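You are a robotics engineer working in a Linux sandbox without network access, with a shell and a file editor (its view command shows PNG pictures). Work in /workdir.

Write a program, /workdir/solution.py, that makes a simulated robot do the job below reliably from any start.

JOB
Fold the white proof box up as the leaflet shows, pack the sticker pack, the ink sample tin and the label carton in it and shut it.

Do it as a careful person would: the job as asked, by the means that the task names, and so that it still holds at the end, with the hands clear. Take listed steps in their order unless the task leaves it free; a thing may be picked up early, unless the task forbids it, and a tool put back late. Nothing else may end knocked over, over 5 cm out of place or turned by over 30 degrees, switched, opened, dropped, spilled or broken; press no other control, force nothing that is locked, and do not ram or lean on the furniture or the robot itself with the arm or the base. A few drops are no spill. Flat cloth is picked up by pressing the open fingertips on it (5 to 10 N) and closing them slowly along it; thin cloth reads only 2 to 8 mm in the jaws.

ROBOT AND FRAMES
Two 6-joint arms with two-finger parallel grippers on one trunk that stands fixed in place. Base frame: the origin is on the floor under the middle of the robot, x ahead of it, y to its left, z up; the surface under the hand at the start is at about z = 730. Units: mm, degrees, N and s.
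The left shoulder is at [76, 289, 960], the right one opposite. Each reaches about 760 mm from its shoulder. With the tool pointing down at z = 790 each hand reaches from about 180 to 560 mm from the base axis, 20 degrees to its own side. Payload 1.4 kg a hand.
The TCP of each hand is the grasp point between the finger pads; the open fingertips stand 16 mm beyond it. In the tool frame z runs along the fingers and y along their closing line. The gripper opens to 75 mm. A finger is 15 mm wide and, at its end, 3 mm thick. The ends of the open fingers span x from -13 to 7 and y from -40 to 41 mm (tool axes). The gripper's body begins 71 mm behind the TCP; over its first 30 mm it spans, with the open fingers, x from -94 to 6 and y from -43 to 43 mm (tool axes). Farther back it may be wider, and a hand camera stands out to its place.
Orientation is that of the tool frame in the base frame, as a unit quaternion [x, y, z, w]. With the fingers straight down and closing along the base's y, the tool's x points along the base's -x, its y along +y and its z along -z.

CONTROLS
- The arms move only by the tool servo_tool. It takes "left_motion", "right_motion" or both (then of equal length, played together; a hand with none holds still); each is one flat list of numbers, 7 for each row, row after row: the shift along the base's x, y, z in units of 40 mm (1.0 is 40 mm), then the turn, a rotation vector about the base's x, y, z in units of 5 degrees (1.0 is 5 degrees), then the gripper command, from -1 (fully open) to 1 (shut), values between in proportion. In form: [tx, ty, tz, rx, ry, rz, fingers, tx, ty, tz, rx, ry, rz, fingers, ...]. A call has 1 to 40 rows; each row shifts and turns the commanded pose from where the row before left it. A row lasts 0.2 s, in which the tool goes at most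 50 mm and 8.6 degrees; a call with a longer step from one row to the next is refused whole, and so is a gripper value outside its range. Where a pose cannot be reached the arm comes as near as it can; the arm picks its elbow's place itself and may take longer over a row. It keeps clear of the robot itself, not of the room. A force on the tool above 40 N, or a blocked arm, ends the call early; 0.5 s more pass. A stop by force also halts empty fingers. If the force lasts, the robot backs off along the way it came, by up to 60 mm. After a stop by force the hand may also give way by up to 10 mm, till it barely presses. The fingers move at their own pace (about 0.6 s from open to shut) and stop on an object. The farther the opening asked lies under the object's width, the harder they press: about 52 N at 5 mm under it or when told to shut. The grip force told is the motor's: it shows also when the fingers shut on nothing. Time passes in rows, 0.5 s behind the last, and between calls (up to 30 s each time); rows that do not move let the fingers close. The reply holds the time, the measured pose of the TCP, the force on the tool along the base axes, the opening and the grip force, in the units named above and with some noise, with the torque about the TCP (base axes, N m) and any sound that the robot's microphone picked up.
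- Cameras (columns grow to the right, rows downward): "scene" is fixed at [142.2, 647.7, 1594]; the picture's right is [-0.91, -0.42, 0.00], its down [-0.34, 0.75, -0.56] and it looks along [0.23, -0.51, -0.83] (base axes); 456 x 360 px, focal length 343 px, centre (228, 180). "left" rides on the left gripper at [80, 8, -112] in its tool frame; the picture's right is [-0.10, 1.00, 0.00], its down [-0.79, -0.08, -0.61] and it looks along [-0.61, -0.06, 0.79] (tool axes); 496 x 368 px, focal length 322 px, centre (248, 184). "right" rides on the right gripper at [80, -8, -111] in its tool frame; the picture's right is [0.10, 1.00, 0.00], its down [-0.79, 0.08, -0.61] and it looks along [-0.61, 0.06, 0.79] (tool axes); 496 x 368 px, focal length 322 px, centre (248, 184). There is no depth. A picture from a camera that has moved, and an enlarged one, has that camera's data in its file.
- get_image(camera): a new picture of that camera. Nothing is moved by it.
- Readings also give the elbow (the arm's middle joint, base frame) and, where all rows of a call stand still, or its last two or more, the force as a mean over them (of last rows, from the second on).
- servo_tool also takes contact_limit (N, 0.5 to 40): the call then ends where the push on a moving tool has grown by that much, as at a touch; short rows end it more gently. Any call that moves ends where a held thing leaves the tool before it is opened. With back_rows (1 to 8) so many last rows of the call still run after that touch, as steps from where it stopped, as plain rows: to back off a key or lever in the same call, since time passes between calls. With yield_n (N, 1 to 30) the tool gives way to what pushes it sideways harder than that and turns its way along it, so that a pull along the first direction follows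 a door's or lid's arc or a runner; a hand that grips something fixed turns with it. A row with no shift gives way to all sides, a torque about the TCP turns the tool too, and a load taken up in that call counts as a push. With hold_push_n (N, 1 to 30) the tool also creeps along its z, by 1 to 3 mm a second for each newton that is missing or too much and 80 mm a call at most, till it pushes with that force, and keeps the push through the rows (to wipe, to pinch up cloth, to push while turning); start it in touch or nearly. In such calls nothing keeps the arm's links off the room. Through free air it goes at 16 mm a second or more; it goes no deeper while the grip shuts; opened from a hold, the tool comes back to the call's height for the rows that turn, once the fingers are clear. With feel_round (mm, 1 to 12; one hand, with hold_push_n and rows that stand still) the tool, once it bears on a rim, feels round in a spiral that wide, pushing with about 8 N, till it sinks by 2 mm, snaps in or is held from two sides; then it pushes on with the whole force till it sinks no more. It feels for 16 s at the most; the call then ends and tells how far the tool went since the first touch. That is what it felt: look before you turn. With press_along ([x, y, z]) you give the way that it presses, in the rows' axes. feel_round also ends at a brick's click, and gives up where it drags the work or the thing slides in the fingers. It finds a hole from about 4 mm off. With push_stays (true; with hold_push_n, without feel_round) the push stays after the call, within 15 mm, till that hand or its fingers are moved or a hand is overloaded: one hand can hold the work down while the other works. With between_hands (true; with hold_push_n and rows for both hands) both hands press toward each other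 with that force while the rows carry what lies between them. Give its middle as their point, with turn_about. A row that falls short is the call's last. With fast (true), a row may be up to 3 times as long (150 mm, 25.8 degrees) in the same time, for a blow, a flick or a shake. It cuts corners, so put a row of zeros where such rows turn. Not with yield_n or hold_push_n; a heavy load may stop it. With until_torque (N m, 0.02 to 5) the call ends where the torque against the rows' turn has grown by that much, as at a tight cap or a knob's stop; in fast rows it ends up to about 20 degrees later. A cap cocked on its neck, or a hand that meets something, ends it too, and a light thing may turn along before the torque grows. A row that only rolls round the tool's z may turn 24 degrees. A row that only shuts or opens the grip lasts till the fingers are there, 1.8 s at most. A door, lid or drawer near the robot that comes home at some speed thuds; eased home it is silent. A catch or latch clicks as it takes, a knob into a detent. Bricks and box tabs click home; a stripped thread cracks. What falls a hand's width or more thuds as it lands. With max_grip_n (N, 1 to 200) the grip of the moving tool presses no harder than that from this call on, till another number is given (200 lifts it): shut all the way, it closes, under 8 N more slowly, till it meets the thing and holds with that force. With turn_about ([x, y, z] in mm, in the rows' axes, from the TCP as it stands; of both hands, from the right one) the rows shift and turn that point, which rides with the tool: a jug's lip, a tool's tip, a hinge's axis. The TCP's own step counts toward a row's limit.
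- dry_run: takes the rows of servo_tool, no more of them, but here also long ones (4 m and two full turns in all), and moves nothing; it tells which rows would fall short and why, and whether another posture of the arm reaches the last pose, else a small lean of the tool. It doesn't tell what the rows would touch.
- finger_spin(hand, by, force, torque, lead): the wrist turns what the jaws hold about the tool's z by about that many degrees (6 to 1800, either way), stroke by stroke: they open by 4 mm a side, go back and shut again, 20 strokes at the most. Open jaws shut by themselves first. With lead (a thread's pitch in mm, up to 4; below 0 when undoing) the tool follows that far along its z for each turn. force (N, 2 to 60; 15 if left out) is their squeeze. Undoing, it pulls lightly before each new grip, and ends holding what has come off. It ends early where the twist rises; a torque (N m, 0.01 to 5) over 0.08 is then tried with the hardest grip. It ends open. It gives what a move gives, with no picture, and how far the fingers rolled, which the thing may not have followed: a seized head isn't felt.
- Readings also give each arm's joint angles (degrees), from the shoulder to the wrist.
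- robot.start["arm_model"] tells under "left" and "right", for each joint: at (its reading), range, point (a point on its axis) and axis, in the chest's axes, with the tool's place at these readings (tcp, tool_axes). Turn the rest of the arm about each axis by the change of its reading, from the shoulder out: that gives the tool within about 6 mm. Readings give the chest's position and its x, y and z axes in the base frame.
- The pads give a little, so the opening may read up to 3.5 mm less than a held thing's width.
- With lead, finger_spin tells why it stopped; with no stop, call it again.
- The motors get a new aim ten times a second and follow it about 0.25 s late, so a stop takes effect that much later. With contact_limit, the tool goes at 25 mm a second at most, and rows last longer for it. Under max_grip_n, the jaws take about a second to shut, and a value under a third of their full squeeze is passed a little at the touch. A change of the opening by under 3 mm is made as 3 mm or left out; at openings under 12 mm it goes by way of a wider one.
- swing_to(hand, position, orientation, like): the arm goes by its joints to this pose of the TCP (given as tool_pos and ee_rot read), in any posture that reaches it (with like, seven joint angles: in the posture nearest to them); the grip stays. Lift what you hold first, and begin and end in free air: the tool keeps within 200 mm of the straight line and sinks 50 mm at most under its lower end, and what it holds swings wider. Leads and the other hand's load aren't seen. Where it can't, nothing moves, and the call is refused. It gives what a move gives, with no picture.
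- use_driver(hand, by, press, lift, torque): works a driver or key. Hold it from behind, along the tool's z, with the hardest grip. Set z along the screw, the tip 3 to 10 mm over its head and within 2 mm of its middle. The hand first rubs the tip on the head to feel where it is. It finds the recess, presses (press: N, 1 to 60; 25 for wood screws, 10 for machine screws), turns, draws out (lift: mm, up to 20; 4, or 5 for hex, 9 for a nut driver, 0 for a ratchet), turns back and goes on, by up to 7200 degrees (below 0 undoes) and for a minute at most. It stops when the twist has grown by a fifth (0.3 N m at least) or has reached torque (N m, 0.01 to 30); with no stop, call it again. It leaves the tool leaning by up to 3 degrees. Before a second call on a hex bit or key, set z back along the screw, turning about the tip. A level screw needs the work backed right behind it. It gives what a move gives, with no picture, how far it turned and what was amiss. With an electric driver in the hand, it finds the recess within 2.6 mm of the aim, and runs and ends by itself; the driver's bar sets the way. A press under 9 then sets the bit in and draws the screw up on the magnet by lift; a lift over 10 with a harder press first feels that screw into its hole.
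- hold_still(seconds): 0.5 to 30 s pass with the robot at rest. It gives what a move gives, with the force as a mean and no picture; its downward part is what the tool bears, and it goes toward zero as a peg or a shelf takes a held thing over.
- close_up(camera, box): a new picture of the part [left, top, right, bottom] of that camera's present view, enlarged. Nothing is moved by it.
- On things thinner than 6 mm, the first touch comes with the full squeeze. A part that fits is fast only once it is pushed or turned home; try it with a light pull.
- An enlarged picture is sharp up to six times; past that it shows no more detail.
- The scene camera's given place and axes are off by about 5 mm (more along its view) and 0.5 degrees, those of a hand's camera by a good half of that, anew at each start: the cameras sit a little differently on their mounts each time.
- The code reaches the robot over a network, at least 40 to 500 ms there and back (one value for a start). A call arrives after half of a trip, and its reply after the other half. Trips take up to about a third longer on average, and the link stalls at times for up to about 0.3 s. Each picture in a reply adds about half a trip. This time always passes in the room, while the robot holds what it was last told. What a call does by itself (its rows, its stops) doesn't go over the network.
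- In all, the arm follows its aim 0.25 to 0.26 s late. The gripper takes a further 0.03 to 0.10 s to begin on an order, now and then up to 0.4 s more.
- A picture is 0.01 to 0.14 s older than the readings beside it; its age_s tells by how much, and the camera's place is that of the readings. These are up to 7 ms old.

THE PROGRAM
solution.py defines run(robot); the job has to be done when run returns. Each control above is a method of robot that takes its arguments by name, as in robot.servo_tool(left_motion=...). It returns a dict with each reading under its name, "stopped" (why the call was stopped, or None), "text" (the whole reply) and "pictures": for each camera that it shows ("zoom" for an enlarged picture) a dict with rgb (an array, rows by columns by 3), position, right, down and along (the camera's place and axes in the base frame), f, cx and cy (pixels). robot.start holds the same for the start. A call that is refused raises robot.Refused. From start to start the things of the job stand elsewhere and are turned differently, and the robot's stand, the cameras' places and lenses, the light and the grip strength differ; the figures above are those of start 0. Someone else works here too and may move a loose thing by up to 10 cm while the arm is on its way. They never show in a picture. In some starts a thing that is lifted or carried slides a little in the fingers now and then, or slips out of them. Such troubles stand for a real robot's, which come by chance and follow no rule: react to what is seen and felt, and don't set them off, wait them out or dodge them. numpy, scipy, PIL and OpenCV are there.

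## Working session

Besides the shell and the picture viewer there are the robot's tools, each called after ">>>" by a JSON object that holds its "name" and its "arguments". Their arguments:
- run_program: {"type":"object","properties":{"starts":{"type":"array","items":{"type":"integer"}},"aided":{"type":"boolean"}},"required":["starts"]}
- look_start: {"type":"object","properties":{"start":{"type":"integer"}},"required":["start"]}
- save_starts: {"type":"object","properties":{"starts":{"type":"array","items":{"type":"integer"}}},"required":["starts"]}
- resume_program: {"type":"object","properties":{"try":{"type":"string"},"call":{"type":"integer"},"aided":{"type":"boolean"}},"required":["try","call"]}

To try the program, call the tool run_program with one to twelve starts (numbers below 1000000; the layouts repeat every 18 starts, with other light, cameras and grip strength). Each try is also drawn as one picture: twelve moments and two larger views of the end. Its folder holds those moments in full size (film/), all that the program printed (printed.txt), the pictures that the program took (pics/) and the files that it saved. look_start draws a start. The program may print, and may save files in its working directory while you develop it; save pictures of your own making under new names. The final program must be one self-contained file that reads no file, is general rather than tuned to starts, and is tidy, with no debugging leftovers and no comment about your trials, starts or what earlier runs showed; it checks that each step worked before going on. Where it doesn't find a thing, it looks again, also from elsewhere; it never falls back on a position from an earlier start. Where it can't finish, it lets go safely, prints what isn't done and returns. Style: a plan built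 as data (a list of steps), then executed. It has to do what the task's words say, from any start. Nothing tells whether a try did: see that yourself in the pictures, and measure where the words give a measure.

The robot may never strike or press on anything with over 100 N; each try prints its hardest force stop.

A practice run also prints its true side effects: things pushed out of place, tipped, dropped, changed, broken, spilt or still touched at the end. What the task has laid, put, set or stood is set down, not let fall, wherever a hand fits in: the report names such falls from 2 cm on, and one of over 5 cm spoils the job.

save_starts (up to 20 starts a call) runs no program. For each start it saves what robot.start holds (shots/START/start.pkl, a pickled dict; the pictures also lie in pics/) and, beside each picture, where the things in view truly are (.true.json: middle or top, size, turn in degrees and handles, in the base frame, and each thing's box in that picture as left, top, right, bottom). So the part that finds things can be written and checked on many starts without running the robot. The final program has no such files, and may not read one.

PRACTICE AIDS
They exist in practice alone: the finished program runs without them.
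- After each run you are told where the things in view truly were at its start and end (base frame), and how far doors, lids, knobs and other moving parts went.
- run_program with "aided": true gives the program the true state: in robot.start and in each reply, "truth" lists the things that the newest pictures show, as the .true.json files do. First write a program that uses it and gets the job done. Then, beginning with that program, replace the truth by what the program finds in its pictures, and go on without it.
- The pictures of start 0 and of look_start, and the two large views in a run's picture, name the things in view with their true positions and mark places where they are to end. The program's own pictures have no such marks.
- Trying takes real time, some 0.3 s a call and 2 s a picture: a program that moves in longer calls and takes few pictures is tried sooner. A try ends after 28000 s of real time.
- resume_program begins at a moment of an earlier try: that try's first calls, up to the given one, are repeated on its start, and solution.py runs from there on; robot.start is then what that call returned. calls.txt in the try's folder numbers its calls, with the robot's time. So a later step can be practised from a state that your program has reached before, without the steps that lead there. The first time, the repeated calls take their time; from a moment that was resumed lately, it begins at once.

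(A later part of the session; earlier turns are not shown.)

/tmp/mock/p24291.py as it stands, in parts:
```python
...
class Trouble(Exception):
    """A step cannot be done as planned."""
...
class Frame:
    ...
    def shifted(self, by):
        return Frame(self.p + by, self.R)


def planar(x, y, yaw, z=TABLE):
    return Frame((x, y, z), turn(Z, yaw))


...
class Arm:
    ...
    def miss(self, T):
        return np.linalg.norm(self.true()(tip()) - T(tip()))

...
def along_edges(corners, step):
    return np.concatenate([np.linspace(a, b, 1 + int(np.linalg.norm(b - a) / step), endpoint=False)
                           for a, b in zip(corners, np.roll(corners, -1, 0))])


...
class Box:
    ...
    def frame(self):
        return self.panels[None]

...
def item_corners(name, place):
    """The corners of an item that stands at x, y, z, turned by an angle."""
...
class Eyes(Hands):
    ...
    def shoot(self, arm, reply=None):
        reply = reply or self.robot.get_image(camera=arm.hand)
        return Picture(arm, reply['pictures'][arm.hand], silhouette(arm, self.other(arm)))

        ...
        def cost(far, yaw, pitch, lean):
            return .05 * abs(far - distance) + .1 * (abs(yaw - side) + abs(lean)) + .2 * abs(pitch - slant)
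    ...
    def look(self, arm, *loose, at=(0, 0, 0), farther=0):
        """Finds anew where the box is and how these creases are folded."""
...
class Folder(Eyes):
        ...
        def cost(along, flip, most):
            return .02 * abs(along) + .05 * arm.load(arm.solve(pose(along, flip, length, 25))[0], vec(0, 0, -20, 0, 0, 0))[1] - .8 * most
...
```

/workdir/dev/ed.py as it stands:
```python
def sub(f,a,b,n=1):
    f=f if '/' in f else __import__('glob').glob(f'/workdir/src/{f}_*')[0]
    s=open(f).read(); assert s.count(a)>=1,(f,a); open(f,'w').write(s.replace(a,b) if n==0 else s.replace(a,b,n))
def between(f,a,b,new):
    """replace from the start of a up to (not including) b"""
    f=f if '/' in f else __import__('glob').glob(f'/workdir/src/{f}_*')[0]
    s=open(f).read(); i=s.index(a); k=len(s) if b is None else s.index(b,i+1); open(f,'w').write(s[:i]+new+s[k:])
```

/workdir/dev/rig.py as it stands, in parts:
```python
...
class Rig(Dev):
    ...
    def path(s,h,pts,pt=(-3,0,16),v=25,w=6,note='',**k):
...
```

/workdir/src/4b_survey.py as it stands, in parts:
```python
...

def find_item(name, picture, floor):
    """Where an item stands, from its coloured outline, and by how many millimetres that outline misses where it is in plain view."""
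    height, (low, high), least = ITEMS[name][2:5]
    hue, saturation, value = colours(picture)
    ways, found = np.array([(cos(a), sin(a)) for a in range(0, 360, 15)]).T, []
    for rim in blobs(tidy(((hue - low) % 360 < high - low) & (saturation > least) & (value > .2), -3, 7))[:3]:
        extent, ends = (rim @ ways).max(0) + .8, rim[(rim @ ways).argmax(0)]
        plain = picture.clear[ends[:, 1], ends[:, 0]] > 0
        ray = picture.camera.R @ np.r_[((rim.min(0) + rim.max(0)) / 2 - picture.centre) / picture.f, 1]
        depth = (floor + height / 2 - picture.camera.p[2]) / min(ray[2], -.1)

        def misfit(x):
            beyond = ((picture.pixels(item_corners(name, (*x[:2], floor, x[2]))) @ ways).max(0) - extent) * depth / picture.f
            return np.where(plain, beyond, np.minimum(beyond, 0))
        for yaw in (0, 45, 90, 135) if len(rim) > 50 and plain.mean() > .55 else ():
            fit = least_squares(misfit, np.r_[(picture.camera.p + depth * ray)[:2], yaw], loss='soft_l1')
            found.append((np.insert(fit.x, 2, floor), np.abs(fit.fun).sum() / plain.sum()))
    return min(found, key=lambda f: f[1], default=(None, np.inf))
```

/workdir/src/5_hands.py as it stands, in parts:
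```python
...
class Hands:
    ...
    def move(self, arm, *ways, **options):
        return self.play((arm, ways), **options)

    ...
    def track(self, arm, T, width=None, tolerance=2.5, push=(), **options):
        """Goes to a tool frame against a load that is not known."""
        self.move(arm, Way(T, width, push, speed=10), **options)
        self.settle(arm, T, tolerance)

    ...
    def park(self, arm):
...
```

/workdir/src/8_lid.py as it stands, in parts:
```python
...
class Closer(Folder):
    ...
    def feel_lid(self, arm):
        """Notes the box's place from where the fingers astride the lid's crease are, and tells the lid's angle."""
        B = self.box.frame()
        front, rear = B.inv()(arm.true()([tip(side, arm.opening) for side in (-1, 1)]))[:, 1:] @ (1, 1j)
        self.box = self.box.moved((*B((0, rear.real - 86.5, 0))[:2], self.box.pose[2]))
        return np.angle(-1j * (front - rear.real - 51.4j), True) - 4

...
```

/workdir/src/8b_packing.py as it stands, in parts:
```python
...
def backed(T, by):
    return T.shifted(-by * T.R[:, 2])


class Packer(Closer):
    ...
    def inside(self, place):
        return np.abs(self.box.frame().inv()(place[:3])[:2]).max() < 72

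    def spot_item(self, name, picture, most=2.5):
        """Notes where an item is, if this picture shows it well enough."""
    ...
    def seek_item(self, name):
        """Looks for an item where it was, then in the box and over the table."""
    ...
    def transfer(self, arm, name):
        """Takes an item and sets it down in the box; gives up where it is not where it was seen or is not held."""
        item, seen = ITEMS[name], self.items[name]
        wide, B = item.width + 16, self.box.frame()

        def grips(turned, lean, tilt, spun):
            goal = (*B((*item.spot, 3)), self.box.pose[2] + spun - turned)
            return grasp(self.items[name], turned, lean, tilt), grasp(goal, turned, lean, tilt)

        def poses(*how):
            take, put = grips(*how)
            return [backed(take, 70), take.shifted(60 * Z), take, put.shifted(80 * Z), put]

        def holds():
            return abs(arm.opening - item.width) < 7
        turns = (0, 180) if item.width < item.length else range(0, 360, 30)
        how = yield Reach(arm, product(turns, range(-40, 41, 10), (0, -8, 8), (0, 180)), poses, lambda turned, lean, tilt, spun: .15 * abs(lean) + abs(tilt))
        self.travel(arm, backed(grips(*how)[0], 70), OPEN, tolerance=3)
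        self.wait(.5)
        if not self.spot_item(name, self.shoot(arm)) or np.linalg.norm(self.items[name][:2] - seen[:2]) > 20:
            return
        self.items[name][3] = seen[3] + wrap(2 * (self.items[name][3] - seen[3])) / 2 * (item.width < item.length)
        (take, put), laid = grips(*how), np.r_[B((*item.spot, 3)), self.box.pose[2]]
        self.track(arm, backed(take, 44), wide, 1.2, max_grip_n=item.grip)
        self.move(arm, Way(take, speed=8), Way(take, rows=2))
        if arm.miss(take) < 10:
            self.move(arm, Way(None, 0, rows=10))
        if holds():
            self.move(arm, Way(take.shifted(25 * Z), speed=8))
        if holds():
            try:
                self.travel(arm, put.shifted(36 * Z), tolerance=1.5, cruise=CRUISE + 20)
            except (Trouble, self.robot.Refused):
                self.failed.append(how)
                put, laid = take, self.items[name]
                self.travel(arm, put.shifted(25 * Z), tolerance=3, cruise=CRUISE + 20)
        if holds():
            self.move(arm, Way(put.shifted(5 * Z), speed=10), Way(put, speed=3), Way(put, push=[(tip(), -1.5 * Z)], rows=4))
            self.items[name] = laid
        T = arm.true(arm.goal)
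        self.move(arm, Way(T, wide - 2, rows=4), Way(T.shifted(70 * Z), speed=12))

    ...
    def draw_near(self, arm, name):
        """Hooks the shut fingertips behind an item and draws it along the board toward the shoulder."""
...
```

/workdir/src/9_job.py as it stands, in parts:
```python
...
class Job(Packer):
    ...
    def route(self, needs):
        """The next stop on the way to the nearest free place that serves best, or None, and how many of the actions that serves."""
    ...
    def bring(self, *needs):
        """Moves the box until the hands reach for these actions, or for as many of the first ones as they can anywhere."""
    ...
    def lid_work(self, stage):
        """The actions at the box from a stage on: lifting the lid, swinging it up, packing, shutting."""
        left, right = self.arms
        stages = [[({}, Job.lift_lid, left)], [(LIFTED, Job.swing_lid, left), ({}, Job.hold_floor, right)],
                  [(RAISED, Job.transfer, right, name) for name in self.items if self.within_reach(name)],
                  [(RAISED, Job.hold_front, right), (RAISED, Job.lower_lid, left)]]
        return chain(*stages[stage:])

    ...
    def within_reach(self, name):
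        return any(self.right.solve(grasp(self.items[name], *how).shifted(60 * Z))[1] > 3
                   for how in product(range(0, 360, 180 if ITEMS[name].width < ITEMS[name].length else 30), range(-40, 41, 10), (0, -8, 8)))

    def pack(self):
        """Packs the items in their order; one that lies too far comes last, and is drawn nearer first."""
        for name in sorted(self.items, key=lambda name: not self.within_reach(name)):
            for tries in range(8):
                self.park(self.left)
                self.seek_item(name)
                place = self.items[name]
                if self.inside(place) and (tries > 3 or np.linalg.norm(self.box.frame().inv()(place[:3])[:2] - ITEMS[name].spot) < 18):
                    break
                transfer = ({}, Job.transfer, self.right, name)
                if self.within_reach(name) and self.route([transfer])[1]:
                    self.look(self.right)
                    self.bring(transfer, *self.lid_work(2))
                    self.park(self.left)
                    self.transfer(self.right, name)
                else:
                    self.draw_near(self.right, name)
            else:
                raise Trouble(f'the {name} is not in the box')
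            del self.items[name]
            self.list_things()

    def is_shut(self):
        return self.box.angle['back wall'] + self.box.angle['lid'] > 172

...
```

```bash
cd /workdir; cat src/0_head.py src/5_hands.py
```

```text
"""Folds the white proof box as its leaflet shows, packs the three things in it and shuts it."""
import re
from collections import namedtuple
from contextlib import suppress
from functools import lru_cache, partial, wraps
from itertools import chain, product

import cv2
import numpy as np
from scipy.ndimage import uniform_filter1d
from scipy.optimize import least_squares
from scipy.spatial import cKDTree
from scipy.spatial.distance import cdist
from scipy.spatial.transform import Rotation as Rot
# ---------------------------------------------------------------- moving the hands

OPEN = 75
STOPPED = 'the commanded pose is now the measured one'
CRUISE = 72      # the fingertips' height over the table on their way
DOWN = np.diag([-1., 1, -1])
INWARD, FORWARD = np.eye(6)[:2]     # turns of the two joints at the shoulder
PARK = {'left': [(290, 480, 900), (230, 520, 900), (150, 530, 900)], 'right': [(300, -330, 930)]}
BALLS = np.array([      # what the robot keeps clear of itself: link, middle and radius; the hand's in the tool frame
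    (5, -3, 0, 0, 20), (5, -20, 0, -45, 24), *((5, x, y, -64, 14) for x in (-86, -44, -2) for y in (-55, 55)), (5, -92, 0, -92, 15),
    (5, 88, 0, -122, 16), (5, 45, 0, -120, 14), (5, -44, 0, -110, 28), (5, -45, 0, -158, 33),
    (4, 5, 0, -25, 33), (4, 3, 0, 29, 35), (3, 52, 0, 67, 33), (3, 20, 0, 5, 47), (3, 0, 0, 0, 48),
    (2, 205, 0, 65, 39), (2, 160, 0, 57, 37), (2, 115, 0, 57, 38), (2, 61, 0, 46, 50), (2, 0, 0, 0, 52),
    *((1, 0, 0, z, 46) for z in (200, 150, 100, 50, 0)), (0, 0, 0, -10, 50)])
HAND, LIMB, UPPER = BALLS[:, 0] == 5, np.isin(BALLS[:, 0], (2, 3, 4)), BALLS[:, 0] < 2
NOBODY = np.zeros((0, 4))
BLOCKS = np.array([[(-94, -43, -101), (6, 43, -71)], [(-80, -38, -200), (-8, 38, -101)],
                   [(0, -12, -125), (70, 12, -100)], [(62, -24, -140), (106, 24, -98)]], float)
WITH_FINGERS = np.r_[BLOCKS, [[(-13, -43, -71), (7, 43, 16)]]]
CORNERS = np.array([c for low, high in BLOCKS for c in product(*zip(low, high))])


def fingers(tilt=0, lean=0, flip=1):
    """Tool axes in a crease's frame: fingers down, closing across the crease, leaned along it, then tilted inward."""
    return turn(Y, -tilt) @ turn(X, lean) @ np.array([flip * Y, flip * X, -Z]).T


def spheres(arm, q):
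    """Balls that cover the hand and its arm."""
    T, points, turns = arm.chain.links(q)
    points[5], turns[5] = T.p, T.R
    return np.c_[points[BALLS[:, 0]] + np.einsum('nij,nj->ni', turns[BALLS[:, 0]], BALLS[:, 1:4]), BALLS[:, 4]]


def occupied(arm):
    """The same where the arm is, and where it aims."""
    return np.r_[spheres(arm, arm.q), spheres(arm, arm.chain.solve(arm.command)[0])]


def silhouette(arm, other):
    """Balls within which a hand's camera may see the robot."""
    digits = [(*T((x, side * (hand.opening / 2 + y), z)), r) for hand in (arm, other) for T in [hand.true()] for side in (1, -1)
              for x, y, z, r in ((-3, 0, 8, 17), (-10, 5, -16, 26), (-20, 10, -44, 36), (-35, 18, -72, 52))]
    return np.r_[digits, spheres(other, other.q) + (0, 0, 0, 30), [(90, y, 860, 95) for y in range(-420, 421, 70)]]


def gap(A, B):
    return (cdist(A[:, :3], B[:, :3]) - A[:, 3:] - B[:, 3:].sum(1)).min(initial=999)


def body_gap(balls):
    """How far an arm keeps from the trunk, and its hand from its own shoulder."""
    outside = np.maximum(np.abs(balls[~UPPER, :3] - (64, 0, 830)) - (100, 426, 34), 0)
    return min((np.linalg.norm(outside, axis=1) - balls[~UPPER, 3]).min() - 8, gap(balls[HAND], balls[UPPER]))


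def room(T, points, blocks=BLOCKS):
    """How far the hand's body and camera keep from the table and from these points."""
    local = T.inv()(points)[:, None]
    outside = np.linalg.norm(np.maximum(np.maximum(blocks[:, 0] - local, local - blocks[:, 1]), 0), axis=2)
    return min(outside.min(initial=99), T(CORNERS)[:, 2].min() - TABLE)


def lowest(T):
    return T(np.r_[CORNERS, [tip(1, OPEN), tip(-1, OPEN)]])[:, 2].min() - TABLE


def risen(arm, T, by, way=Z):
    """A tool frame, moved up by so much or as far as the arm reaches."""
    least = min(4, body_gap(spheres(arm, arm.solve(T)[0])))
    for U in (T.shifted(rise * way) for rise in np.arange(by, 0, -12)):
        q, margin = arm.solve(U)
        if margin > 1 and body_gap(spheres(arm, q)) > least:
            return U
    return T


def aims(arm, poses, press):
    """The joints' aims while the hand presses down at the lowest of these tool frames."""
    heights = [T(tip())[2] for T in poses]
    return [arm.pressing(arm.solve(T)[0], press) for T, z in zip(poses, heights) if press and z < min(heights) + 35]


def touch(T):
    """Ways that bring the fingertips into light touch at a tool frame, so that they do not skid once they press."""
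    return Way(T.shifted(-5 * Z), speed=10), Way(rows=2)


def between(postures, step):
    """The postures on the way from the first of these through the others, at most so many degrees apart."""
    return [q for a, b in zip(postures, postures[1:]) for q in np.linspace(a, b, 2 + int(np.abs(b - a).max() / step))[1:]]


def flat(rows):
    return [float(x) for row in rows for x in row]


# What a hand has to reach: the options, each option's tool frames and cost, the panels that it may touch, and how hard it presses down.
Reach = namedtuple('Reach', 'arm options poses cost but press', defaults=[(), 0])


def action(steps):
    """An action first yields what its hand has to reach, and goes on with the option that is chosen."""
    @wraps(steps)
    def do(self, *args):
        running = steps(self, *args)
        with suppress(StopIteration):
            self.chosen = self.choose(next(running))
            running.send(self.chosen)
    do.reach = lambda self, *args: next(steps(self, *args))
    return do


class Hands:
    """Both arms: playing motions, and choosing poses that they reach."""

    def __init__(self, robot):
        self.robot = robot
        self.left, self.right = self.arms = [Arm(robot.start, hand) for hand in ('left', 'right')]
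        self.box, self.things, self.sounds = Box((420, 100, 0)), np.zeros((0, 3)), ''
        self.chosen, self.failed = None, []     # the option that was last chosen, and those that have led nowhere
        self.shunned = []                       # places of the box where a step has failed
        self.edge, self.wall = 0, 630       # where the table begins (x), and how far to the left it is known to be free (y)

    def other(self, arm):
        return self.left if arm is self.right else self.right

    def read(self, reply):
        self.sounds += ''.join(re.findall('heard:.*', reply['text']))
        for arm in self.arms:
            arm.read(reply)
        return reply['text']

    def play(self, *parts, **options):
        """Runs (arm, ways) pairs together; tells whether they ran to their end."""
        aims = {arm: arm.command for arm, _ in parts}
        rows = {arm: arm.rows(ways) for arm, ways in parts}
        n = max(map(len, rows.values()))
        rows = {arm: r + [[0] * 6 + r[-1][6:]] * (n - len(r)) for arm, r in rows.items()}
        for i in range(0, n, 40):
            text = self.read(self.robot.servo_tool(**{arm.hand + '_motion': flat(r[i:i + 40]) for arm, r in rows.items()}, **options))
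            short = re.search(r'out of reach.*?row (\d+)', text)
            if STOPPED in text:
                holding = [(arm, Way(arm.true(arm.goal), push=arm.push)) for arm in self.arms if arm.push and arm not in rows]
                for arm in self.arms:
                    self.anchor(arm)
                for arm, way in holding:
                    self.move(arm, way)
                return False
            if short:
                for arm in rows:
                    arm.lose(aims[arm], rows[arm][:i + int(short[1])])
                return False
        return True

    def move(self, arm, *ways, **options):
        return self.play((arm, ways), **options)

    def wait(self, seconds):
        self.read(self.robot.hold_still(seconds=seconds))

    def settle(self, arm, T, tolerance, tries=3, gain=.8):
        """Aims farther as long as the fingertips fall short of a tool frame."""
        for _ in range(tries):
            if arm.miss(T) < tolerance:
                break
            arm.insist(gain)
            self.move(arm, Way(T, push=arm.push, speed=10))

    def track(self, arm, T, width=None, tolerance=2.5, push=(), **options):
        """Goes to a tool frame against a load that is not known."""
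        self.move(arm, Way(T, width, push, speed=10), **options)
        self.settle(arm, T, tolerance)

    def over(self, arm, T, margin=0, cruise=CRUISE):
        """Tool frames from above the hand to above T, between which the joints take it clear of all things and of the other arm."""
        points, beside = np.r_[self.box.raised(), self.things], occupied(self.other(arm))

        def clearance(q):
            F, balls = arm.true(q), spheres(arm, q)
            return min(lowest(F) - cruise + 20, room(F, points, WITH_FINGERS), min(gap(balls, beside), self.elbow_room(balls, points)) - margin)
        for height, lift, away in sorted(product(range(cruise, 200, 40), range(0, 33, 8), (0, 12, 24)), key=lambda way: np.dot(way, (1, 6, 4))):
            q0, q1 = (arm.solve(risen(arm, F, height - lowest(F)))[0] for F in (arm.true(), T))
            detour = -lift * FORWARD - away * INWARD
            stops = [q0, q0 + detour, q1 + detour, q1] if lift or away else [q0, q1]
            ends = [(q, clearance(q)) for q in (q0, q1)]
            if all(clearance(q) > min(12, *(free + np.linalg.norm(q - end) - 2 for end, free in ends)) for q in between(stops, 4)):
                return [arm.true(q) for q in stops]
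        raise OutOfReach(f'the {arm.hand} hand finds no free way')

    def anchor(self, arm):
        """Sets the robot's aim anew where a stop has left it in doubt."""
        T = arm.told
        arm.resync(True)
        with suppress(self.robot.Refused):
            text = self.read(self.robot.swing_to(hand=arm.hand, position=flat([T.p]), orientation=flat([Rot.from_matrix(T.R).as_quat()]),
                                                 like=flat([np.insert(arm.q, 2, 0)])))
            arm.lost = STOPPED in text

    def travel(self, arm, T, width=None, tolerance=.8, cruise=CRUISE):
        """Up, over the box and down to a tool frame."""
        for margin in (0, 0, 15, 30):
            first, *stops = self.over(arm, T, margin, cruise)
            arm.extra[:] = 0
            if arm.lost:
                self.move(arm, Way(first, speed=30))
                self.anchor(arm)
            if self.move(arm, Way(first, speed=30), *(Way(F, width, speed=36, by_joints=True) for F in stops), Way(T)):
                arm.lost |= arm.miss(T) > 9
                return self.settle(arm, T, tolerance)
        raise Trouble(f'the {arm.hand} hand is held up on its way')

    def park(self, arm):
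        points = np.r_[self.box.raised(), self.things]
        T = max((Frame(place, DOWN) for place in PARK[arm.hand]), key=lambda T: min(40, room(T, points, WITH_FINGERS)))
        if arm.miss(T) > 40:
            try:
                self.travel(arm, T, tolerance=40)
            except OutOfReach:
                self.move(arm, Way(risen(arm, arm.true(), 240 - lowest(arm.true()))))
                self.travel(arm, T, tolerance=40)

    def let_go(self, arm, width=None):
        """Eases off, opens the fingers, and draws back along them."""
        arm.extra[:] = 0
        T = arm.true()
        self.move(arm, Way(T, rows=2), Way(T, width, rows=1 if width is None else 4), max_grip_n=45)
        up = max((risen(arm, T, 72, way) for way in (-1.25 * T.R[:, 2], .9 * Z)), key=lambda U: np.linalg.norm(U.p - T.p))
        if not self.move(arm, Way(up)):
            self.move(arm, Way(up))
        self.settle(arm, up, 8)

    def elbow_room(self, balls, points):
        """How far an arm keeps from the robot's body and the wall, and its wrist and forearm from these points."""
        return min(body_gap(balls), self.wall - (balls[:, 1] + balls[:, 3]).max(), gap(balls[LIMB], points))

    def ease(self, arm, poses, points, beside, press=0):
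        """How comfortably an arm takes these tool frames: degrees from joint limits, or millimetres from things and from these balls."""
        worst, postures = 12, []
        for T in poses:
            q, margin = arm.solve(T)
            x, _, z = T(tip())
            worst = min(worst, margin, x - self.edge + 12 if z < TABLE + 7 else 99)
            if worst < 0:
                return worst - 20
            postures.append(q)
        worst = min(worst, *(room(T, points) - 3 for T in poses))
        for i, q in enumerate(postures + aims(arm, poses, press)):
            if worst > 0:
                balls = spheres(arm, q)
                worst = min(worst, self.elbow_room(balls, points if i < len(poses) else NOBODY) / 2, gap(balls, beside) / 2 - 2)
        return worst

    def passes(self, arm, poses, press=0):
        """Asks the robot whether it would go over to these tool frames and through them."""
        try:
            stops = [arm.solve(T)[0] for T in self.over(arm, poses[0])]
            work = stops[-1:] + [arm.solve(T)[0] for T in poses]
            rows, last = [], arm.command
            for q in stops[:1] + between(stops, 25) + between(work, 100) + aims(arm, poses, press):
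                T = arm.chain.links(q)[0]
                rows.append([*(T.p - last.p) / 40, *rotvec(T.R @ last.R.T) / 5, 0])
                last = T
            return 'would fall short' not in self.robot.dry_run(**{arm.hand + '_motion': flat(rows)})['text']
        except (OutOfReach, self.robot.Refused):
            return False

    def rated(self, reach, beside):
        """Each option with its ease."""
        points = np.r_[self.box.raised(reach.but), self.things]
        return ((option, self.ease(reach.arm, reach.poses(*option), points, beside, reach.press)) for option in reach.options)

    def feasible(self, reach, beside=NOBODY):
        return any(ease > 1.5 for _, ease in self.rated(reach, beside))

    def ranked(self, reach, beside):
        """The options whose tool frames can be taken, the best first."""
        costs = {option: reach.cost(*option) - ease + 6 * self.failed.count(option) for option, ease in self.rated(reach, beside) if ease > .5}
        return sorted(costs, key=costs.get)

    def choose(self, reach):
        for option in self.ranked(reach, occupied(self.other(reach.arm)))[:12]:
            if self.passes(reach.arm, reach.poses(*option), reach.press):
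                return option
        raise OutOfReach(f'the {reach.arm.hand} hand does not reach')

    def swept(self, act, arm, *args):
        """For each of the best ways to do an action, balls that cover the arm throughout it."""
        reach = act.reach(self, arm, *args)
        return [np.concatenate([spheres(arm, arm.solve(T)[0]) for T in reach.poses(*option)]) for option in self.ranked(reach, NOBODY)[:3]]
```

```bash
cd /workdir; cat src/6_eyes.py; cat dev/s.sh; W=200 bash dev/s.sh runs/105_start49 8 60
```

```text
# ---------------------------------------------------------------- looking

BESIDE = [(350, -80), (540, -80), (580, -330), (380, -330)]     # spots from which the table's right part is seen
VIEWS = [(330, 0, 15), (300, 40, 40), (380, -60, 10), (420, 90, 10)]      # distance, side and slant of the looks at the box
PAIRS = [('back wall', 'lid'), ('front wall', 'inner wall')]      # creases whose angles are told only together
SIGHT = unit(vec(0, -.2, 1))    # in a camera's axes: the part of its picture that the fingers leave free


def viewpoint(arm, target, distance, yaw, pitch=0, lean=0):
    """The tool frame from which the hand's camera looks at a target."""
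    R = turn(Z, yaw) @ turn(Y, pitch) @ turn(X, lean) @ DOWN
    return Frame(target - R @ (distance * arm.mount.R @ SIGHT + arm.mount.p), R)


class Eyes(Hands):
    """Taking pictures, and what is learnt from them."""

    def __init__(self, robot):
        super().__init__(robot)
        self.leaflet, self.board, self.items = None, None, {}
        self.bounds = {}    # between which angles a crease can lie, where that is known

    def shoot(self, arm, reply=None):
        reply = reply or self.robot.get_image(camera=arm.hand)
        return Picture(arm, reply['pictures'][arm.hand], silhouette(arm, self.other(arm)))

    def view(self, arm, T, width=0):
        self.travel(arm, T, width, tolerance=99)
        self.wait(.5)
        return self.shoot(arm)

    def peer(self, arm, target, distance, side=0, slant=10, width=0):
        """A picture of a target, from as near to the wished distance, side and slant as the arm comes."""
        def cost(far, yaw, pitch, lean):
            return .05 * abs(far - distance) + .1 * (abs(yaw - side) + abs(lean)) + .2 * abs(pitch - slant)
        points = np.r_[self.box.raised(), self.things]
        options = [how for how in product((distance, .85 * distance, 1.2 * distance), (side - 30, side, side + 30), range(-20, 41, 15), (-20, 0, 20))
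                   if room(viewpoint(arm, target, *how), points, WITH_FINGERS) > 25]
        how = self.choose(Reach(arm, options, lambda *how: [viewpoint(arm, target, *how)], cost))
        return self.view(arm, viewpoint(arm, target, *how), width)

    def find_blank(self):
        pictures = [self.shoot(arm, self.robot.start) for arm in self.arms]
        places = [(self.left, (300, 300, 1000)), (self.right, (300, -200, 1000)), (self.left, (250, 150, 1040))]
        for picture in chain(pictures, (self.view(arm, Frame(place, turn(Y, 15) @ DOWN)) for arm, place in places)):
            fit = sight(self.box, picture, 250, 180, 10)
            if fit:
                self.box = fit.box
                return
        raise Trouble('the blank is not to be seen')

    def varied_views(self, arm, count=12):
        """Tool frames with the blank in view that differ as much as they can, none of them beyond it."""
        poses, B = [], self.box.frame()
        for u, v, *how in np.random.default_rng(0).uniform((-40, -80, 230, -130, -25, -35), (40, 160, 400, 130, 40, 35), (900, 6)):
            T = viewpoint(arm, B((u, v, 0)), *how)
            corners = T(np.r_[CORNERS, [tip()]])
            if ((T.R @ arm.mount.R @ SIGHT)[2] < -.68 and lowest(T) > 90 and corners[:, 0].max() < B.p[0] + 130 and corners[:, 1].max() < 560
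                    and self.ease(arm, [T], self.things, occupied(self.other(arm))) > 8):
                poses.append(T)
        q = np.array([arm.solve(T)[0] for T in poses] + [arm.q])
        apart, picked = np.linalg.norm((q[:, None] - q) * (1, 1, 1, 1, 1, .5), axis=2), [len(poses)]
        for _ in range(min(count, len(poses))):
            picked.append(apart[picked].min(0).argmax())
        last = picked.pop(0)
        while picked:
            last = picked.pop(apart[last, picked].argmin())
            yield poses[last]

    def learn_arms(self):
        """Learns each arm's errors from many views of the flat blank; returns the pictures."""
        pictures, sightings = [], []
        for arm in self.arms[::-1]:
            self.park(self.other(arm))
            for T in self.varied_views(arm):
                if self.passes(arm, [T]):
                    pictures.append(self.view(arm, T))
                    sightings += filter(None, [sight(self.box, pictures[-1], 64, 10, 4)])
                    if len(sightings) % 4 == 1:
                        self.box = self.box.moved(calibrate(self.arms, self.box.pose, sightings))
            if sum(fit.pictures[0].arm is arm for fit in sightings) < 5:
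                raise Trouble(f'the {arm.hand} camera does not see the blank')
        self.box = self.box.moved(calibrate(self.arms, self.box.pose, sightings))
        return pictures

    def survey(self):
        """Finds the blank, learns the arms' errors, and maps the table."""
        self.find_blank()
        self.park(self.left)
        pictures = [self.peer(self.right, vec(*spot, TABLE), 420) for spot in BESIDE]
        pictures += self.learn_arms()
        for picture in pictures:
            picture.camera = picture.arm.camera(picture.q)
        for spots in ([], [(280, 200), (560, 300)], [(280, -200), (600, -150)]):
            for x, y in spots:
                arm = self.left if y > 0 else self.right
                self.park(self.other(arm))
                pictures.append(self.peer(arm, vec(x, y, TABLE), 420))
            self.edge = table_edge(self.box, pictures)
            self.board = board_points(pictures, self.edge)
            self.leaflet = None if self.board is None else leaflet_points(self.box, pictures, self.board)
            if self.leaflet is not None:
                break
        else:
            raise Trouble('the leaflet or the board is not to be seen')
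        for name in ITEMS:
            place, miss = min((find_item(name, picture, BOARD_FLOOR) for picture in pictures[:4]), key=lambda f: f[1])
            self.items[name] = place if miss < 4 else np.r_[self.board.mean(0)[:2], BOARD_FLOOR, 0]
        self.wall = max(self.wall, self.box.frame()([(-90, 340, 0), (90, 340, 0)])[:, 1].max())
        self.list_things()

    def list_things(self):
        self.things = np.concatenate([self.leaflet, self.board, *(item_corners(*item) for item in self.items.items())])

    def locate(self, pictures, loose, *search):
        """The model of the box that these pictures bear out best, near what is known."""
        box = self.box.moved(search_pose(self.box, pictures, *search, but=loose)[0])
        pairs = [pair for pair in PAIRS if set(pair) <= set(loose)]
        for names in pairs + [(name,) for name in loose if name not in chain(*pairs)]:
            box = box.bent(search_angles(box, pictures, names, self.bounds.get(names[0], (-6, 126))))
        return Fit(box, pictures, angles=[8 if name in loose else 2.5 for name in HINGES])

    def look(self, arm, *loose, at=(0, 0, 0), farther=0):
        """Finds anew where the box is and how these creases are folded."""
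        pictures = []
        for distance, *view in VIEWS:
            pictures.append(self.peer(arm, self.box.frame()(at), distance + farther, *view))
            for search in ((21, 7.2, 3), (120, 40, 6)) if len(pictures) > bool(loose) else ():
                fit = self.locate(pictures, loose, *search)
                if fit.share() > .6 and all(fit.share(name) > .45 for name in loose[:2]):
                    self.box = fit.box
                    return fit
        raise Trouble('the box is not to be made out')
#!/bin/bash
# s.sh RUNDIR FROMSTEP N   short log from the end of a step on
awk -v s="$2" 'f{print} $1=="==" && $4==s{f=1}' /workdir/runs/$1/log.txt | grep -v "^    \|^  File\|^Traceback\|^$\|^~\|^\^" | sed 's/  */ /g; s/\[ /[/g; s/ p[0-9]*-/ p/; s/; the commanded pose is now the measured one//; s/ (the readings are from after the stop)//; s/ t[0-9][0-9]* / /; s/ e\[[^]]*\]//; s/stopped in row [0-9]* //; s/the force on the tool passed its limit at//; s/\.[0-9]* / /g' | grep -v "held thing left" | cut -c1-${W:-120} | head -${3:-40}awk: fatal: cannot open file `/workdir/runs/runs/105_start49/log.txt' for reading: No such file or directory
```

```bash
cd /workdir; W=200 bash dev/s.sh 105_start49 8 70; ls runs/105_start49 | head -30; ls runs/105_start49/film
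```

```text
 spot 974 stick True [293 -269 739 98.8] in[-106 -356.5]
 swing_lid[40] p132 [355 96 7 ] s0 WT=88(82) IW=89(97)
 spot 982 stick True [294 -268 739 97.4] in[-104 -356.8]
 spot 990 stick True [322 -276 739 97.7] in[-76 -367.3]
 transfer[0,-10,0,0] p135 [355 96 7 ] s0 WT=88(82) IW=89(97)
 spot 998 stick True [324 -277 739 98 ] in[-75 -368 ]
 spot 1008 stick True [322 -277 739 98.8] in[-75 -368 ]
 transfer[0,-10,0,0] p138 [356 96 6.8] s0 WT=88(82) IW=89(97)
 spot 1016 stick True [324 -276 739 97.8] in[-76 -367.7]
 spot 1026 stick True [322 -277 739 98.8] in[-75 -367.8]
 transfer[0,-10,0,0] p141 [357 96 6.9] s0 WT=88(82) IW=89(97)
 spot 1035 stick True [324 -275 739 98 ] in[-76 -367.6]
 spot 1045 stick True [322 -278 739 98.7] in[-76 -367.6]
 transfer[0,-10,0,0] p144 [357 96 7 ] s0 WT=88(82) IW=89(97)
 spot 1053 stick True [325 -277 739 98.1] in[-77 -367.2]
 spot 1063 stick True [323 -275 739 99.2] in[-77 -367.2]
 transfer[180,-10,0,0] p147 [357 96 7 ] s0 WT=88(82) IW=89(97)
 spot 1072 stick True [325 -275 739 98 ] in[-76 -367.4]
 spot 1087 stick True [327 123 733 6.4] in[-30 27.9]
 spot 1091 ink s True [385 -265 739 -2.2] in[-14 -364.]
 transfer[0,-10,0,0] p151 [357 96 7.1] s0 WT=88(82) IW=89(97)
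 spot 1099 ink s True [384 -265 739 -4.1] in[-14 -364.2]
 spot 1116 ink s True [396 131 733 20.2] in[40 28 ]
 spot 1120 label True [469 -251 739 90.1] in[71 -359.8]
 transfer[0,-20,0,0] p155 [356 97 7 ] s0 WT=88(82) IW=89(97)
 spot 1129 label True [470 -250 739 90.7] in[72 -360.6]
 spot 1144 label True [374 70 733 7.2] in[12 -30.8]
== 1144 9 pack the three items
 transfer[0,-10,0,0] p159 [359 96 7 ] s0 WT=88(82) IW=90(97)
 T 1190 [48 65.8][86 41.6] R[-81 97.3] lid65 p161 [-2 -1 0 ] BW=91 LID=65 FL=70
 T 1192 [47 65.9][84 41.8] R[-73 89.5] lid66 p162 [-2 -1 0 ] BW=91 LID=66 FL=89
 T 1195 [46 65.4][84 41.8] R[-67 87.6] lid67 p163 [-2 -1 0 ] BW=91 LID=66 FL=104
 T 1197 [45 63 ][84 42.1] R[-67 80 ] lid71 p164 [-2 -1 0 ] BW=91 LID=70 FL=108
 T 1201 [44 59.5][84 41.7] R[-69 66.9] lid76 p165 [-2 -1 0 ] BW=91 LID=74 FL=110
 T 1205 [42 56.5][84 41.8] R[-70 53.7] lid80 p166 [-2 -2 0 ] BW=91 LID=79 FL=108
 press_lid[90,-20] p168 [357 102 6.8] s0 LS=92(90) WT=89(82) IW=90(97) BW=97(88) LID=84(93) FL=71(87)
== 1226 10 shut the lid and tuck its flap in
end 1227 t2373
calls.txt
film
film.png
log.txt
pics
printed.txt
rec.pkl
solution.py
start.pkl
state_1144.pkl
state_118.pkl
state_1226.pkl
state_241.pkl
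state_331.pkl
state_444.pkl
state_691.pkl
state_784.pkl
state_879.pkl
state_919.pkl
state_970.pkl
00_0s.png
01_50s.png
02_115s.png
03_200s.png
04_327s.png
05_521s.png
06_830s.png
07_1032s.png
08_1272s.png
09_1567s.png
10_2033s.png
11_2373s.png
```

```bash
cd /workdir; cat src/1_geometry.py; sed -n '/^def sight/,$p' src/4a_vision.py; cat dev/harness.py | head -120
```

```text
# ---------------------------------------------------------------- geometry

X, Y, Z = np.eye(3)
TABLE = 730.0


class Trouble(Exception):
    """A step cannot be done as planned."""


class OutOfReach(Trouble):
    """No posture of the arm serves."""


def vec(*a):
    return np.array(a, float)


def unit(v):
    return v / np.linalg.norm(v)


def turn(axis, deg):
    t = np.radians(deg)
    x, y, z = axis
    k = np.array([[0, -z, y], [z, 0, -x], [-y, x, 0]])
    return np.eye(3) + np.sin(t) * k + (1 - np.cos(t)) * k @ k


def rotvec(R):
    return np.degrees(Rot.from_matrix(R).as_rotvec())


def from_rotvec(v):
    n = np.linalg.norm(v)
    return turn(v / n, n) if n > 1e-9 else np.eye(3)


def cis(deg):
    return np.exp(1j * np.radians(deg))


def cos(deg):
    return np.cos(np.radians(deg))


def sin(deg):
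    return np.sin(np.radians(deg))


def wrap(deg):
    return (deg + 180) % 360 - 180


class Frame:
    """A place and axes; maps local points to the frame's parent."""

    def __init__(self, p=(0, 0, 0), R=np.eye(3)):
        self.p, self.R = np.array(p, float), R

    def __call__(self, pts):
        return np.asarray(pts, float) @ self.R.T + self.p

    def __mul__(self, other):
        return Frame(self(other.p), self.R @ other.R)

    def inv(self):
        return Frame(-self.R.T @ self.p, self.R.T)

    def shifted(self, by):
        return Frame(self.p + by, self.R)


def planar(x, y, yaw, z=TABLE):
    return Frame((x, y, z), turn(Z, yaw))


def about(point, axis, deg):
    R = turn(axis, deg)
    return Frame(point - R @ point, R)
def sight(box, picture, span, swing, step):
    """Looks for the flat blank with a camera whose place is only roughly known; None if it is not there."""
    fits = [Fit(box.moved(pose), [picture], pose=(0, 0, 0), camera=(15, 3), reaches=(12, 9, 7, 5, 4, 3, 2, 2))
            for pose in search_pose(box, [picture], span, swing, step, keep=6)]
    best = max(fits, key=lambda fit: fit.matched.sum() * fit.share())
    return best if best.share() > .6 and best.matched.sum() > 50 else None


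ERROR_SIZES = vec(.5, .7, .7, 4, 4, 4, 15, 8, 8, 3, 3, 2, .3, .3, .3)


def calibrate(arms, pose, sightings):
    """Sets the arms' errors so that all sightings agree on one pose of the blank, and returns that pose."""
    slack = np.diag(np.repeat((.35, .08), 3) ** 2)
    weights = [np.linalg.cholesky(np.linalg.inv(np.linalg.inv(fit.information) + slack)).T for fit in sightings]
    seen = [fit.box.frame().inv() * fit.cameras[0] for fit in sightings]

    def misfit(x):
        errors, blank, out = x[3:].reshape(len(arms), -1), planar(*x[:3]), []
        for fit, W, C in zip(sightings, weights, seen):
            picture = fit.pictures[0]
            D = (blank * C).inv() * picture.arm.camera(picture.q, errors[arms.index(picture.arm)])
            r = W @ np.r_[D.p, np.degrees((D.R - D.R.T)[[2, 0, 1], [1, 2, 0]] / 2)]
            out.append(r / (1 + r @ r / 16) ** .25)
        return np.r_[np.concatenate(out), (errors / ERROR_SIZES).ravel()]
    x = least_squares(misfit, np.r_[pose, np.concatenate([arm.error for arm in arms])], x_scale=np.r_[9, 9, 2, np.tile(ERROR_SIZES, len(arms))], max_nfev=12).x
    for arm, error in zip(arms, x[3:].reshape(len(arms), -1)):
        arm.error = error
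    return x[:3]
"""development harness: logging, truth, checkpoints.  Loaded by a stub solution.py"""
import sys,os,pickle,traceback,importlib.util,time,inspect
import numpy as np
sys.path.insert(0,'/workdir/dev')
from an import boxpose
np.set_printoptions(precision=1,suppress=True,linewidth=200)
SHORT={'left side':'LS','right side':'RS','front wall':'FW','wall top':'WT','inner wall':'IW','back wall':'BW','lid':'LID','lid flap':'FL','left lid wing':'LW','right lid wing':'RW','left front ear':'LFE','right front ear':'RFE','left back ear':'LBE','right back ear':'RBE'}
def load(path):
    spec=importlib.util.spec_from_file_location('prog',path); P=importlib.util.module_from_spec(spec); sys.modules['prog']=P; spec.loader.exec_module(P); return P
class Tap:
    """counts calls, records pictures and truth"""
    def __init__(s,r): s.r=r; s.n=0; s.start=r.start; s.Refused=r.Refused; s.rec=[]; s.truth={}; s.fresh=set(); s.seen=set(); s.t=0; s.last=''; s.job=None; s.log=open('log.txt','w'); s.take(r.start)
    def say(s,*a,v=0): print(('    ' if v else '')+' '.join(str(x) for x in a),file=s.log,flush=True)
    def take(s,r):
        if r.get('truth'):
            s.truth.update({t['name']:t for t in r['truth']}); s.fresh={t['name'] for t in r['truth']}
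    def pose(s):
        if 'white proof box' not in s.fresh: return None
        o,y=boxpose([s.truth[k] for k in s.fresh]); return np.array([o[0],o[1],y])
    def angles(s): return {k:s.truth['white proof box '+k]['now'] for k in SHORT if 'white proof box '+k in s.fresh}
    def __getattr__(s,k):
        f=getattr(s.r,k)
        def g(**a):
            if s.n>1750: raise RuntimeError('too long')
            s.n+=1; r=f(**a); s.t=r.get('time',s.t)
            if k in('get_image','close_up'):
                s.take(r); j=s.job
                s.rec.append(dict(n=s.n,cam=a['camera'],pic=list(r['pictures'].values())[0],truth=r.get('truth'),q={x.hand:x.q.copy() for x in j.arms},w={x.hand:x.opening for x in j.arms},err={x.hand:x.error.copy() for x in j.arms},pose=j.box.pose.copy(),angle=dict(j.box.angle)))
            elif k=='dry_run':
                if 'would fall short' in r['text']: s.say('dry',r['text'][:170],v=1)
            else:
                ex=[l[:170] for l in r['text'].split('\n') if l and not l.startswith(('time','left_','right_','chest','left joints allow','right joints allow','stops so','head pan')) and (l not in s.seen or 'hardest' not in l)]; s.seen|=set(r['text'].split('\n'))&{l for l in r['text'].split('\n') if 'hardest' in l}
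                if ex: s.say('  !!',s.n,caller(),*ex)
            return r
        return g
def caller():
    out=[]; f=sys._getframe(1)
    while f:
        if f.f_globals.get('__name__') in('prog',) or f.f_code.co_name=='go':
            if f.f_code.co_name not in('play','move','run','<genexpr>','do','<listcomp>'): out.append(f.f_code.co_name)
        f=f.f_back
    return '<'.join(out[:2])
def why(P,j,reach):
    arm=reach.arm; pts=np.r_[j.box.raised(reach.but),j.things]; out=[]; beside=P.occupied(j.other(arm))
    for o in reach.options:
        M=[]; Ts=reach.poses(*o)
        for T in Ts:
            q,m=arm.solve(T); S=P.spheres(arm,q); M.append([m,P.room(T,pts)-3,j.elbow_room(S,pts)/2,P.gap(S,beside)/2-2])
        for q in P.aims(arm,Ts,reach.press): S=P.spheres(arm,q); M.append([99,99,j.elbow_room(S,P.NOBODY)/2,P.gap(S,beside)/2-2])
        M=np.array(M); out.append((M.min(),o,M.min(0),M.argmin(0)))
    if not out: return 'no options'
    r=max(out,key=lambda r:r[0]); return f'{np.array(r[1],float)} ik,room,trunk,other {r[2]} {r[3]}'
def instrument(P,tap):
    H=P.Hands; play=H.play; choose=H.choose
    def play2(j,*parts,**o):
        r=play(j,*parts,**o); B=j.box.frame().inv()
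        for a,_ in parts:
            tap.say(tap.n,caller(),a.hand[0],B(a.true()(P.tip())),'miss',B.R@(a.true()(P.tip())-a.true(a.goal)(P.tip())),'w',a.opening,'F',np.round(B.R@a.force),'dq',a.q-a.goal,v=1)
        return r
    def choose2(j,reach):
        reach=reach._replace(options=list(reach.options)); arm,poses=reach.arm,reach.poses
        try: o=choose(j,reach)
        except P.Trouble: tap.say('  why',caller(),why(P,j,reach)); raise
        if not caller().startswith('peer'): tap.last=getattr(poses,'__qualname__','').split('.')[1]+str([round(float(v)) for v in o]).replace(' ','')
        tap.say('choose',caller(),arm.hand[0],np.array(o,float),'ease %.1f'%next(j.rated(reach._replace(options=[o]),P.occupied(j.other(arm))))[1],v=1); return o
    H.play=play2; H.choose=choose2
    route=P.Job.route
    def route2(j,needs):
        t=time.process_time(); r=route(j,needs)
        if r[0] is not None or r[1]<len(needs): tap.say('  route',needs[0][1].__name__,f'{r[1]}/{len(needs)}',needs[r[1]][1].__name__ if r[1]<len(needs) else '',j.box.pose,'->',r[0],'%.0fs'%(time.process_time()-t))
        return r
    P.Job.route=route2
    if hasattr(P.Eyes,'look'):
        look=P.Eyes.look
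        def look2(j,*a,**k):
            old=dict(j.box.angle); n=len(tap.rec); r=look(j,*a,**k); tp=tap.pose(); ta=tap.angles()
            if tp is not None:
                if not hasattr(j,'gauge'): j.gauge=j.box.pose-tp
                tp=tp+j.gauge
            tap.rec[-1]['after']=(j.box.pose.copy(),dict(j.box.angle))
            tap.say(f'  {tap.last} p{n}-{len(tap.rec)-1} t{tap.t:.0f}',j.box.pose,'' if tp is None else f'e{j.box.pose-tp}','s%.2f'%r.share(),
                    *[f"{v}={j.box.angle[k]:.0f}"+(f"({ta[k]:.0f})" if k in ta else '') for k,v in SHORT.items() if abs(j.box.angle[k]-old[k])>3 or abs(j.box.angle[k]-ta.get(k,j.box.angle[k]))>4])
            return r
        P.Eyes.look=look2
def mark(tap,note=''):
    j=tap.job; pickle.dump(({k:v for k,v in vars(j).items() if k!='robot'},tap.truth),open(f'state_{tap.n}.pkl','wb')); tap.say('==',tap.n,f't{tap.t:.0f}',note)
def drive(P,robot,go,resume=None,cls='Job'):
    tap=Tap(robot); instrument(P,tap); C=getattr(P,cls)
    if isinstance(resume,list):
        def off(r):
            d=pickle.load(open(f'/workdir/runs/{r[0]}/state_{r[1]}.pkl','rb'))[0]
            return sum(np.abs(a.q-np.array(robot.start[a.hand+'_joint angles'])[P.JOINTS]).sum() for a in d['arms'])
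        resume=min(resume,key=off); tap.say('resume',resume,'off %.1f'%off(resume))
    if resume:
        j=C.__new__(C); d,tap.truth=pickle.load(open(f'/workdir/runs/{resume[0]}/state_{resume[1]}.pkl','rb')); vars(j).update(dict(failed=[],shunned=[],chosen=None,bounds={}),**d); j.robot=tap; tap.n=resume[1]
        for a in j.arms: a.push=getattr(a,'push',())
        if len(resume)>2:
            r=pickle.load(open(f'/workdir/runs/{resume[0]}/rec.pkl','rb'))[resume[2]]; j.box=P.Box(*r['after']); tap.n=r['n']; tap.job=j
            for a in j.arms: a.read(robot.start); a.width=a.opening
            for a in j.arms: j.anchor(a)
    else:
        j=C(tap); pickle.dump({k:v for k,v in robot.start.items()},open('start.pkl','wb'))
    tap.job=j
    try: go(j,tap)
    except Exception: tap.say(traceback.format_exc()[-600:])
    finally: pickle.dump(tap.rec,open('rec.pkl','wb')); tap.say('end',tap.n,f't{tap.t:.0f}')
def steps(P,j,tap,first,last=99,most=2):
    def troubled(*a):
        tap.say('PRINT',*a); mark(tap,'trouble'); tap.troubles=vars(tap).get('troubles',0)+1
        if tap.troubles>most: raise RuntimeError('enough')
    P.print=troubled
    for i,(what,*how) in list(enumerate(P.PLAN))[first:last]:
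        j.attempt(*how)
        if i==0: tap.say('blank',j.box.pose,tap.pose(),'edge',j.edge,'pics',len(tap.rec)); j.look(j.left)
        mark(tap,f'{i} {what}')
    j.leave()
def truth(j,tap,arm,note='',keys=None):
    """a picture only for the sake of the truth"""
    tap.get_image(camera=arm.hand); ta=tap.angles(); tp=tap.pose()
    if tp is not None and hasattr(j,'gauge'): tp=tp+j.gauge-j.box.pose
```

```bash
cd /workdir; cp -r src dev/old/src_109; grep -n "def along_edges" -A6 src/*.py; cat > /tmp/e.py <<'EOF'
import sys; sys.path.insert(0,'/workdir/dev')
from ed import *
sub('4b','''def find_item(name''','''def finger_room(name, items, turned):
    """How far to stand each finger off an item, so that it goes down between that and its neighbours."""
    x, y, z, yaw = items[name]
    points = np.concatenate([along_edges(item_corners(*item), 4) for item in items.items()])
    along, across, _ = planar(x, y, yaw + turned, z).inv()(points).T
    gaps = [(side * across - ITEMS[name].width / 2)[np.abs(along) < 14] for side in (1, -1)]
    return np.clip([gap[gap > 1].min(initial=99) / 2 - 2 for gap in gaps], 2.5, 8)


def find_item(name''')
sub('8b','''        wide, B = item.width + 16, self.box.frame()
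''','''        B = self.box.frame()
''')
sub('8b','''        def holds():
            return abs(arm.opening - item.width) < 7
''','''        def cost(turned, lean, tilt, spun):
            return .15 * abs(lean) + abs(tilt) - 2 * finger_room(name, self.items, turned).min()

        def holds():
            return abs(arm.opening - item.width) < 7
''')
sub('8b','''poses, lambda turned, lean, tilt, spun: .15 * abs(lean) + abs(tilt))''','''poses, cost)''')
sub('8b','''        if not self.spot_item(name, self.shoot(arm)) or np.linalg.norm(self.items[name][:2] - seen[:2]) > 20:
            return
''','''        picture = self.shoot(arm)
        spotted = {other: self.spot_item(other, picture) for other in self.items}
        if not spotted[name] or np.linalg.norm(self.items[name][:2] - seen[:2]) > 20:
            return
''')
sub('8b','''        self.track(arm, backed(take, 44), wide, 1.2, max_grip_n=item.grip)
        self.move(arm, Way(take, speed=8), Way(take, rows=2))
        if arm.miss(take) < 10:
            self.move(arm, Way(None, 0, rows=10))
''','''        spare = finger_room(name, self.items, how[0])
        take = take.shifted((spare[0] - spare[1]) / 2 * take.R[:, 1])
        self.track(arm, backed(take, 44), item.width + spare.sum(), 1.2, max_grip_n=item.grip)
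        self.move(arm, Way(take, speed=8), Way(take, rows=2))
        if arm.miss(take) < 10:
            self.move(arm, Way(None, 0, rows=10))
        else:
            self.failed.append(how)
''')
sub('8b','''Way(T, wide - 2, rows=4)''','''Way(T, max(arm.opening, item.width + 14 * holds()), rows=4)''')
between('9','    def pack(self):','    def is_shut','''    def pack_item(self, name):
        """Makes a few tries at laying an item in its place; tells whether it lies in the box."""
        transfer = ({}, Job.transfer, self.right, name)
        for tries_left in (3, 2, 1, 0):
            self.park(self.left)
            self.seek_item(name)
            place = self.items[name]
            if not tries_left or np.linalg.norm(self.box.frame().inv()(place[:3])[:2] - ITEMS[name].spot) < 18:
                return self.inside(place)
            if self.within_reach(name) and self.route([transfer])[1]:
                self.look(self.right)
                self.bring(transfer, *self.lid_work(2))
                self.park(self.left)
                self.transfer(self.right, name)
            else:
                self.draw_near(self.right, name)

    def pack(self):
        """Packs the items in their order; one that lies too far, or is not got hold of, comes after the others."""
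        for name in sorted(self.items, key=lambda name: not self.within_reach(name)) * 3:
            if name in self.items and self.pack_item(name):
                del self.items[name]
                self.list_things()
        if self.items:
            raise Trouble(f'the box lacks the {" and the ".join(self.items)}')

''')
sub('6','''        self.list_things()

    def list_things''','''        self.list_things()
        self.look(self.left)

    def list_things''')
sub('/workdir/dev/harness.py',"; j.look(j.left)\n","\n")
EOF
python3 /tmp/e.py; sed -n 40,95p src/8b_packing.py
```

```text
src/3_box.py:44:def along_edges(corners, step):
src/3_box.py-45-    return np.concatenate([np.linspace(a, b, 1 + int(np.linalg.norm(b - a) / step), endpoint=False)
src/3_box.py-46-                           for a, b in zip(corners, np.roll(corners, -1, 0))])
src/3_box.py-47-
src/3_box.py-48-
src/3_box.py-49-def lineage(name):
src/3_box.py-50-    """The creases that carry a panel."""
    @action
    def transfer(self, arm, name):
        """Takes an item and sets it down in the box; gives up where it is not where it was seen or is not held."""
        item, seen = ITEMS[name], self.items[name]
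        B = self.box.frame()

        def grips(turned, lean, tilt, spun):
            goal = (*B((*item.spot, 3)), self.box.pose[2] + spun - turned)
            return grasp(self.items[name], turned, lean, tilt), grasp(goal, turned, lean, tilt)

        def poses(*how):
            take, put = grips(*how)
            return [backed(take, 70), take.shifted(60 * Z), take, put.shifted(80 * Z), put]

        def cost(turned, lean, tilt, spun):
            return .15 * abs(lean) + abs(tilt) - 2 * finger_room(name, self.items, turned).min()

        def holds():
            return abs(arm.opening - item.width) < 7
        turns = (0, 180) if item.width < item.length else range(0, 360, 30)
        how = yield Reach(arm, product(turns, range(-40, 41, 10), (0, -8, 8), (0, 180)), poses, cost)
        self.travel(arm, backed(grips(*how)[0], 70), OPEN, tolerance=3)
        self.wait(.5)
        picture = self.shoot(arm)
        spotted = {other: self.spot_item(other, picture) for other in self.items}
        if not spotted[name] or np.linalg.norm(self.items[name][:2] - seen[:2]) > 20:
            return
        self.items[name][3] = seen[3] + wrap(2 * (self.items[name][3] - seen[3])) / 2 * (item.width < item.length)
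        (take, put), laid = grips(*how), np.r_[B((*item.spot, 3)), self.box.pose[2]]
        spare = finger_room(name, self.items, how[0])
        take = take.shifted((spare[0] - spare[1]) / 2 * take.R[:, 1])
        self.track(arm, backed(take, 44), item.width + spare.sum(), 1.2, max_grip_n=item.grip)
        self.move(arm, Way(take, speed=8), Way(take, rows=2))
        if arm.miss(take) < 10:
            self.move(arm, Way(None, 0, rows=10))
        else:
            self.failed.append(how)
        if holds():
            self.move(arm, Way(take.shifted(25 * Z), speed=8))
        if holds():
            try:
                self.travel(arm, put.shifted(36 * Z), tolerance=1.5, cruise=CRUISE + 20)
            except (Trouble, self.robot.Refused):
                self.failed.append(how)
                put, laid = take, self.items[name]
                self.travel(arm, put.shifted(25 * Z), tolerance=3, cruise=CRUISE + 20)
        if holds():
            self.move(arm, Way(put.shifted(5 * Z), speed=10), Way(put, speed=3), Way(put, push=[(tip(), -1.5 * Z)], rows=4))
            self.items[name] = laid
        T = arm.true(arm.goal)
        self.move(arm, Way(T, max(arm.opening, item.width + 14 * holds()), rows=4), Way(T.shifted(70 * Z), speed=12))

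    @action
    def draw_near(self, arm, name):
        """Hooks the shut fingertips behind an item and draws it along the board toward the shoulder."""
        place = self.items[name]
```

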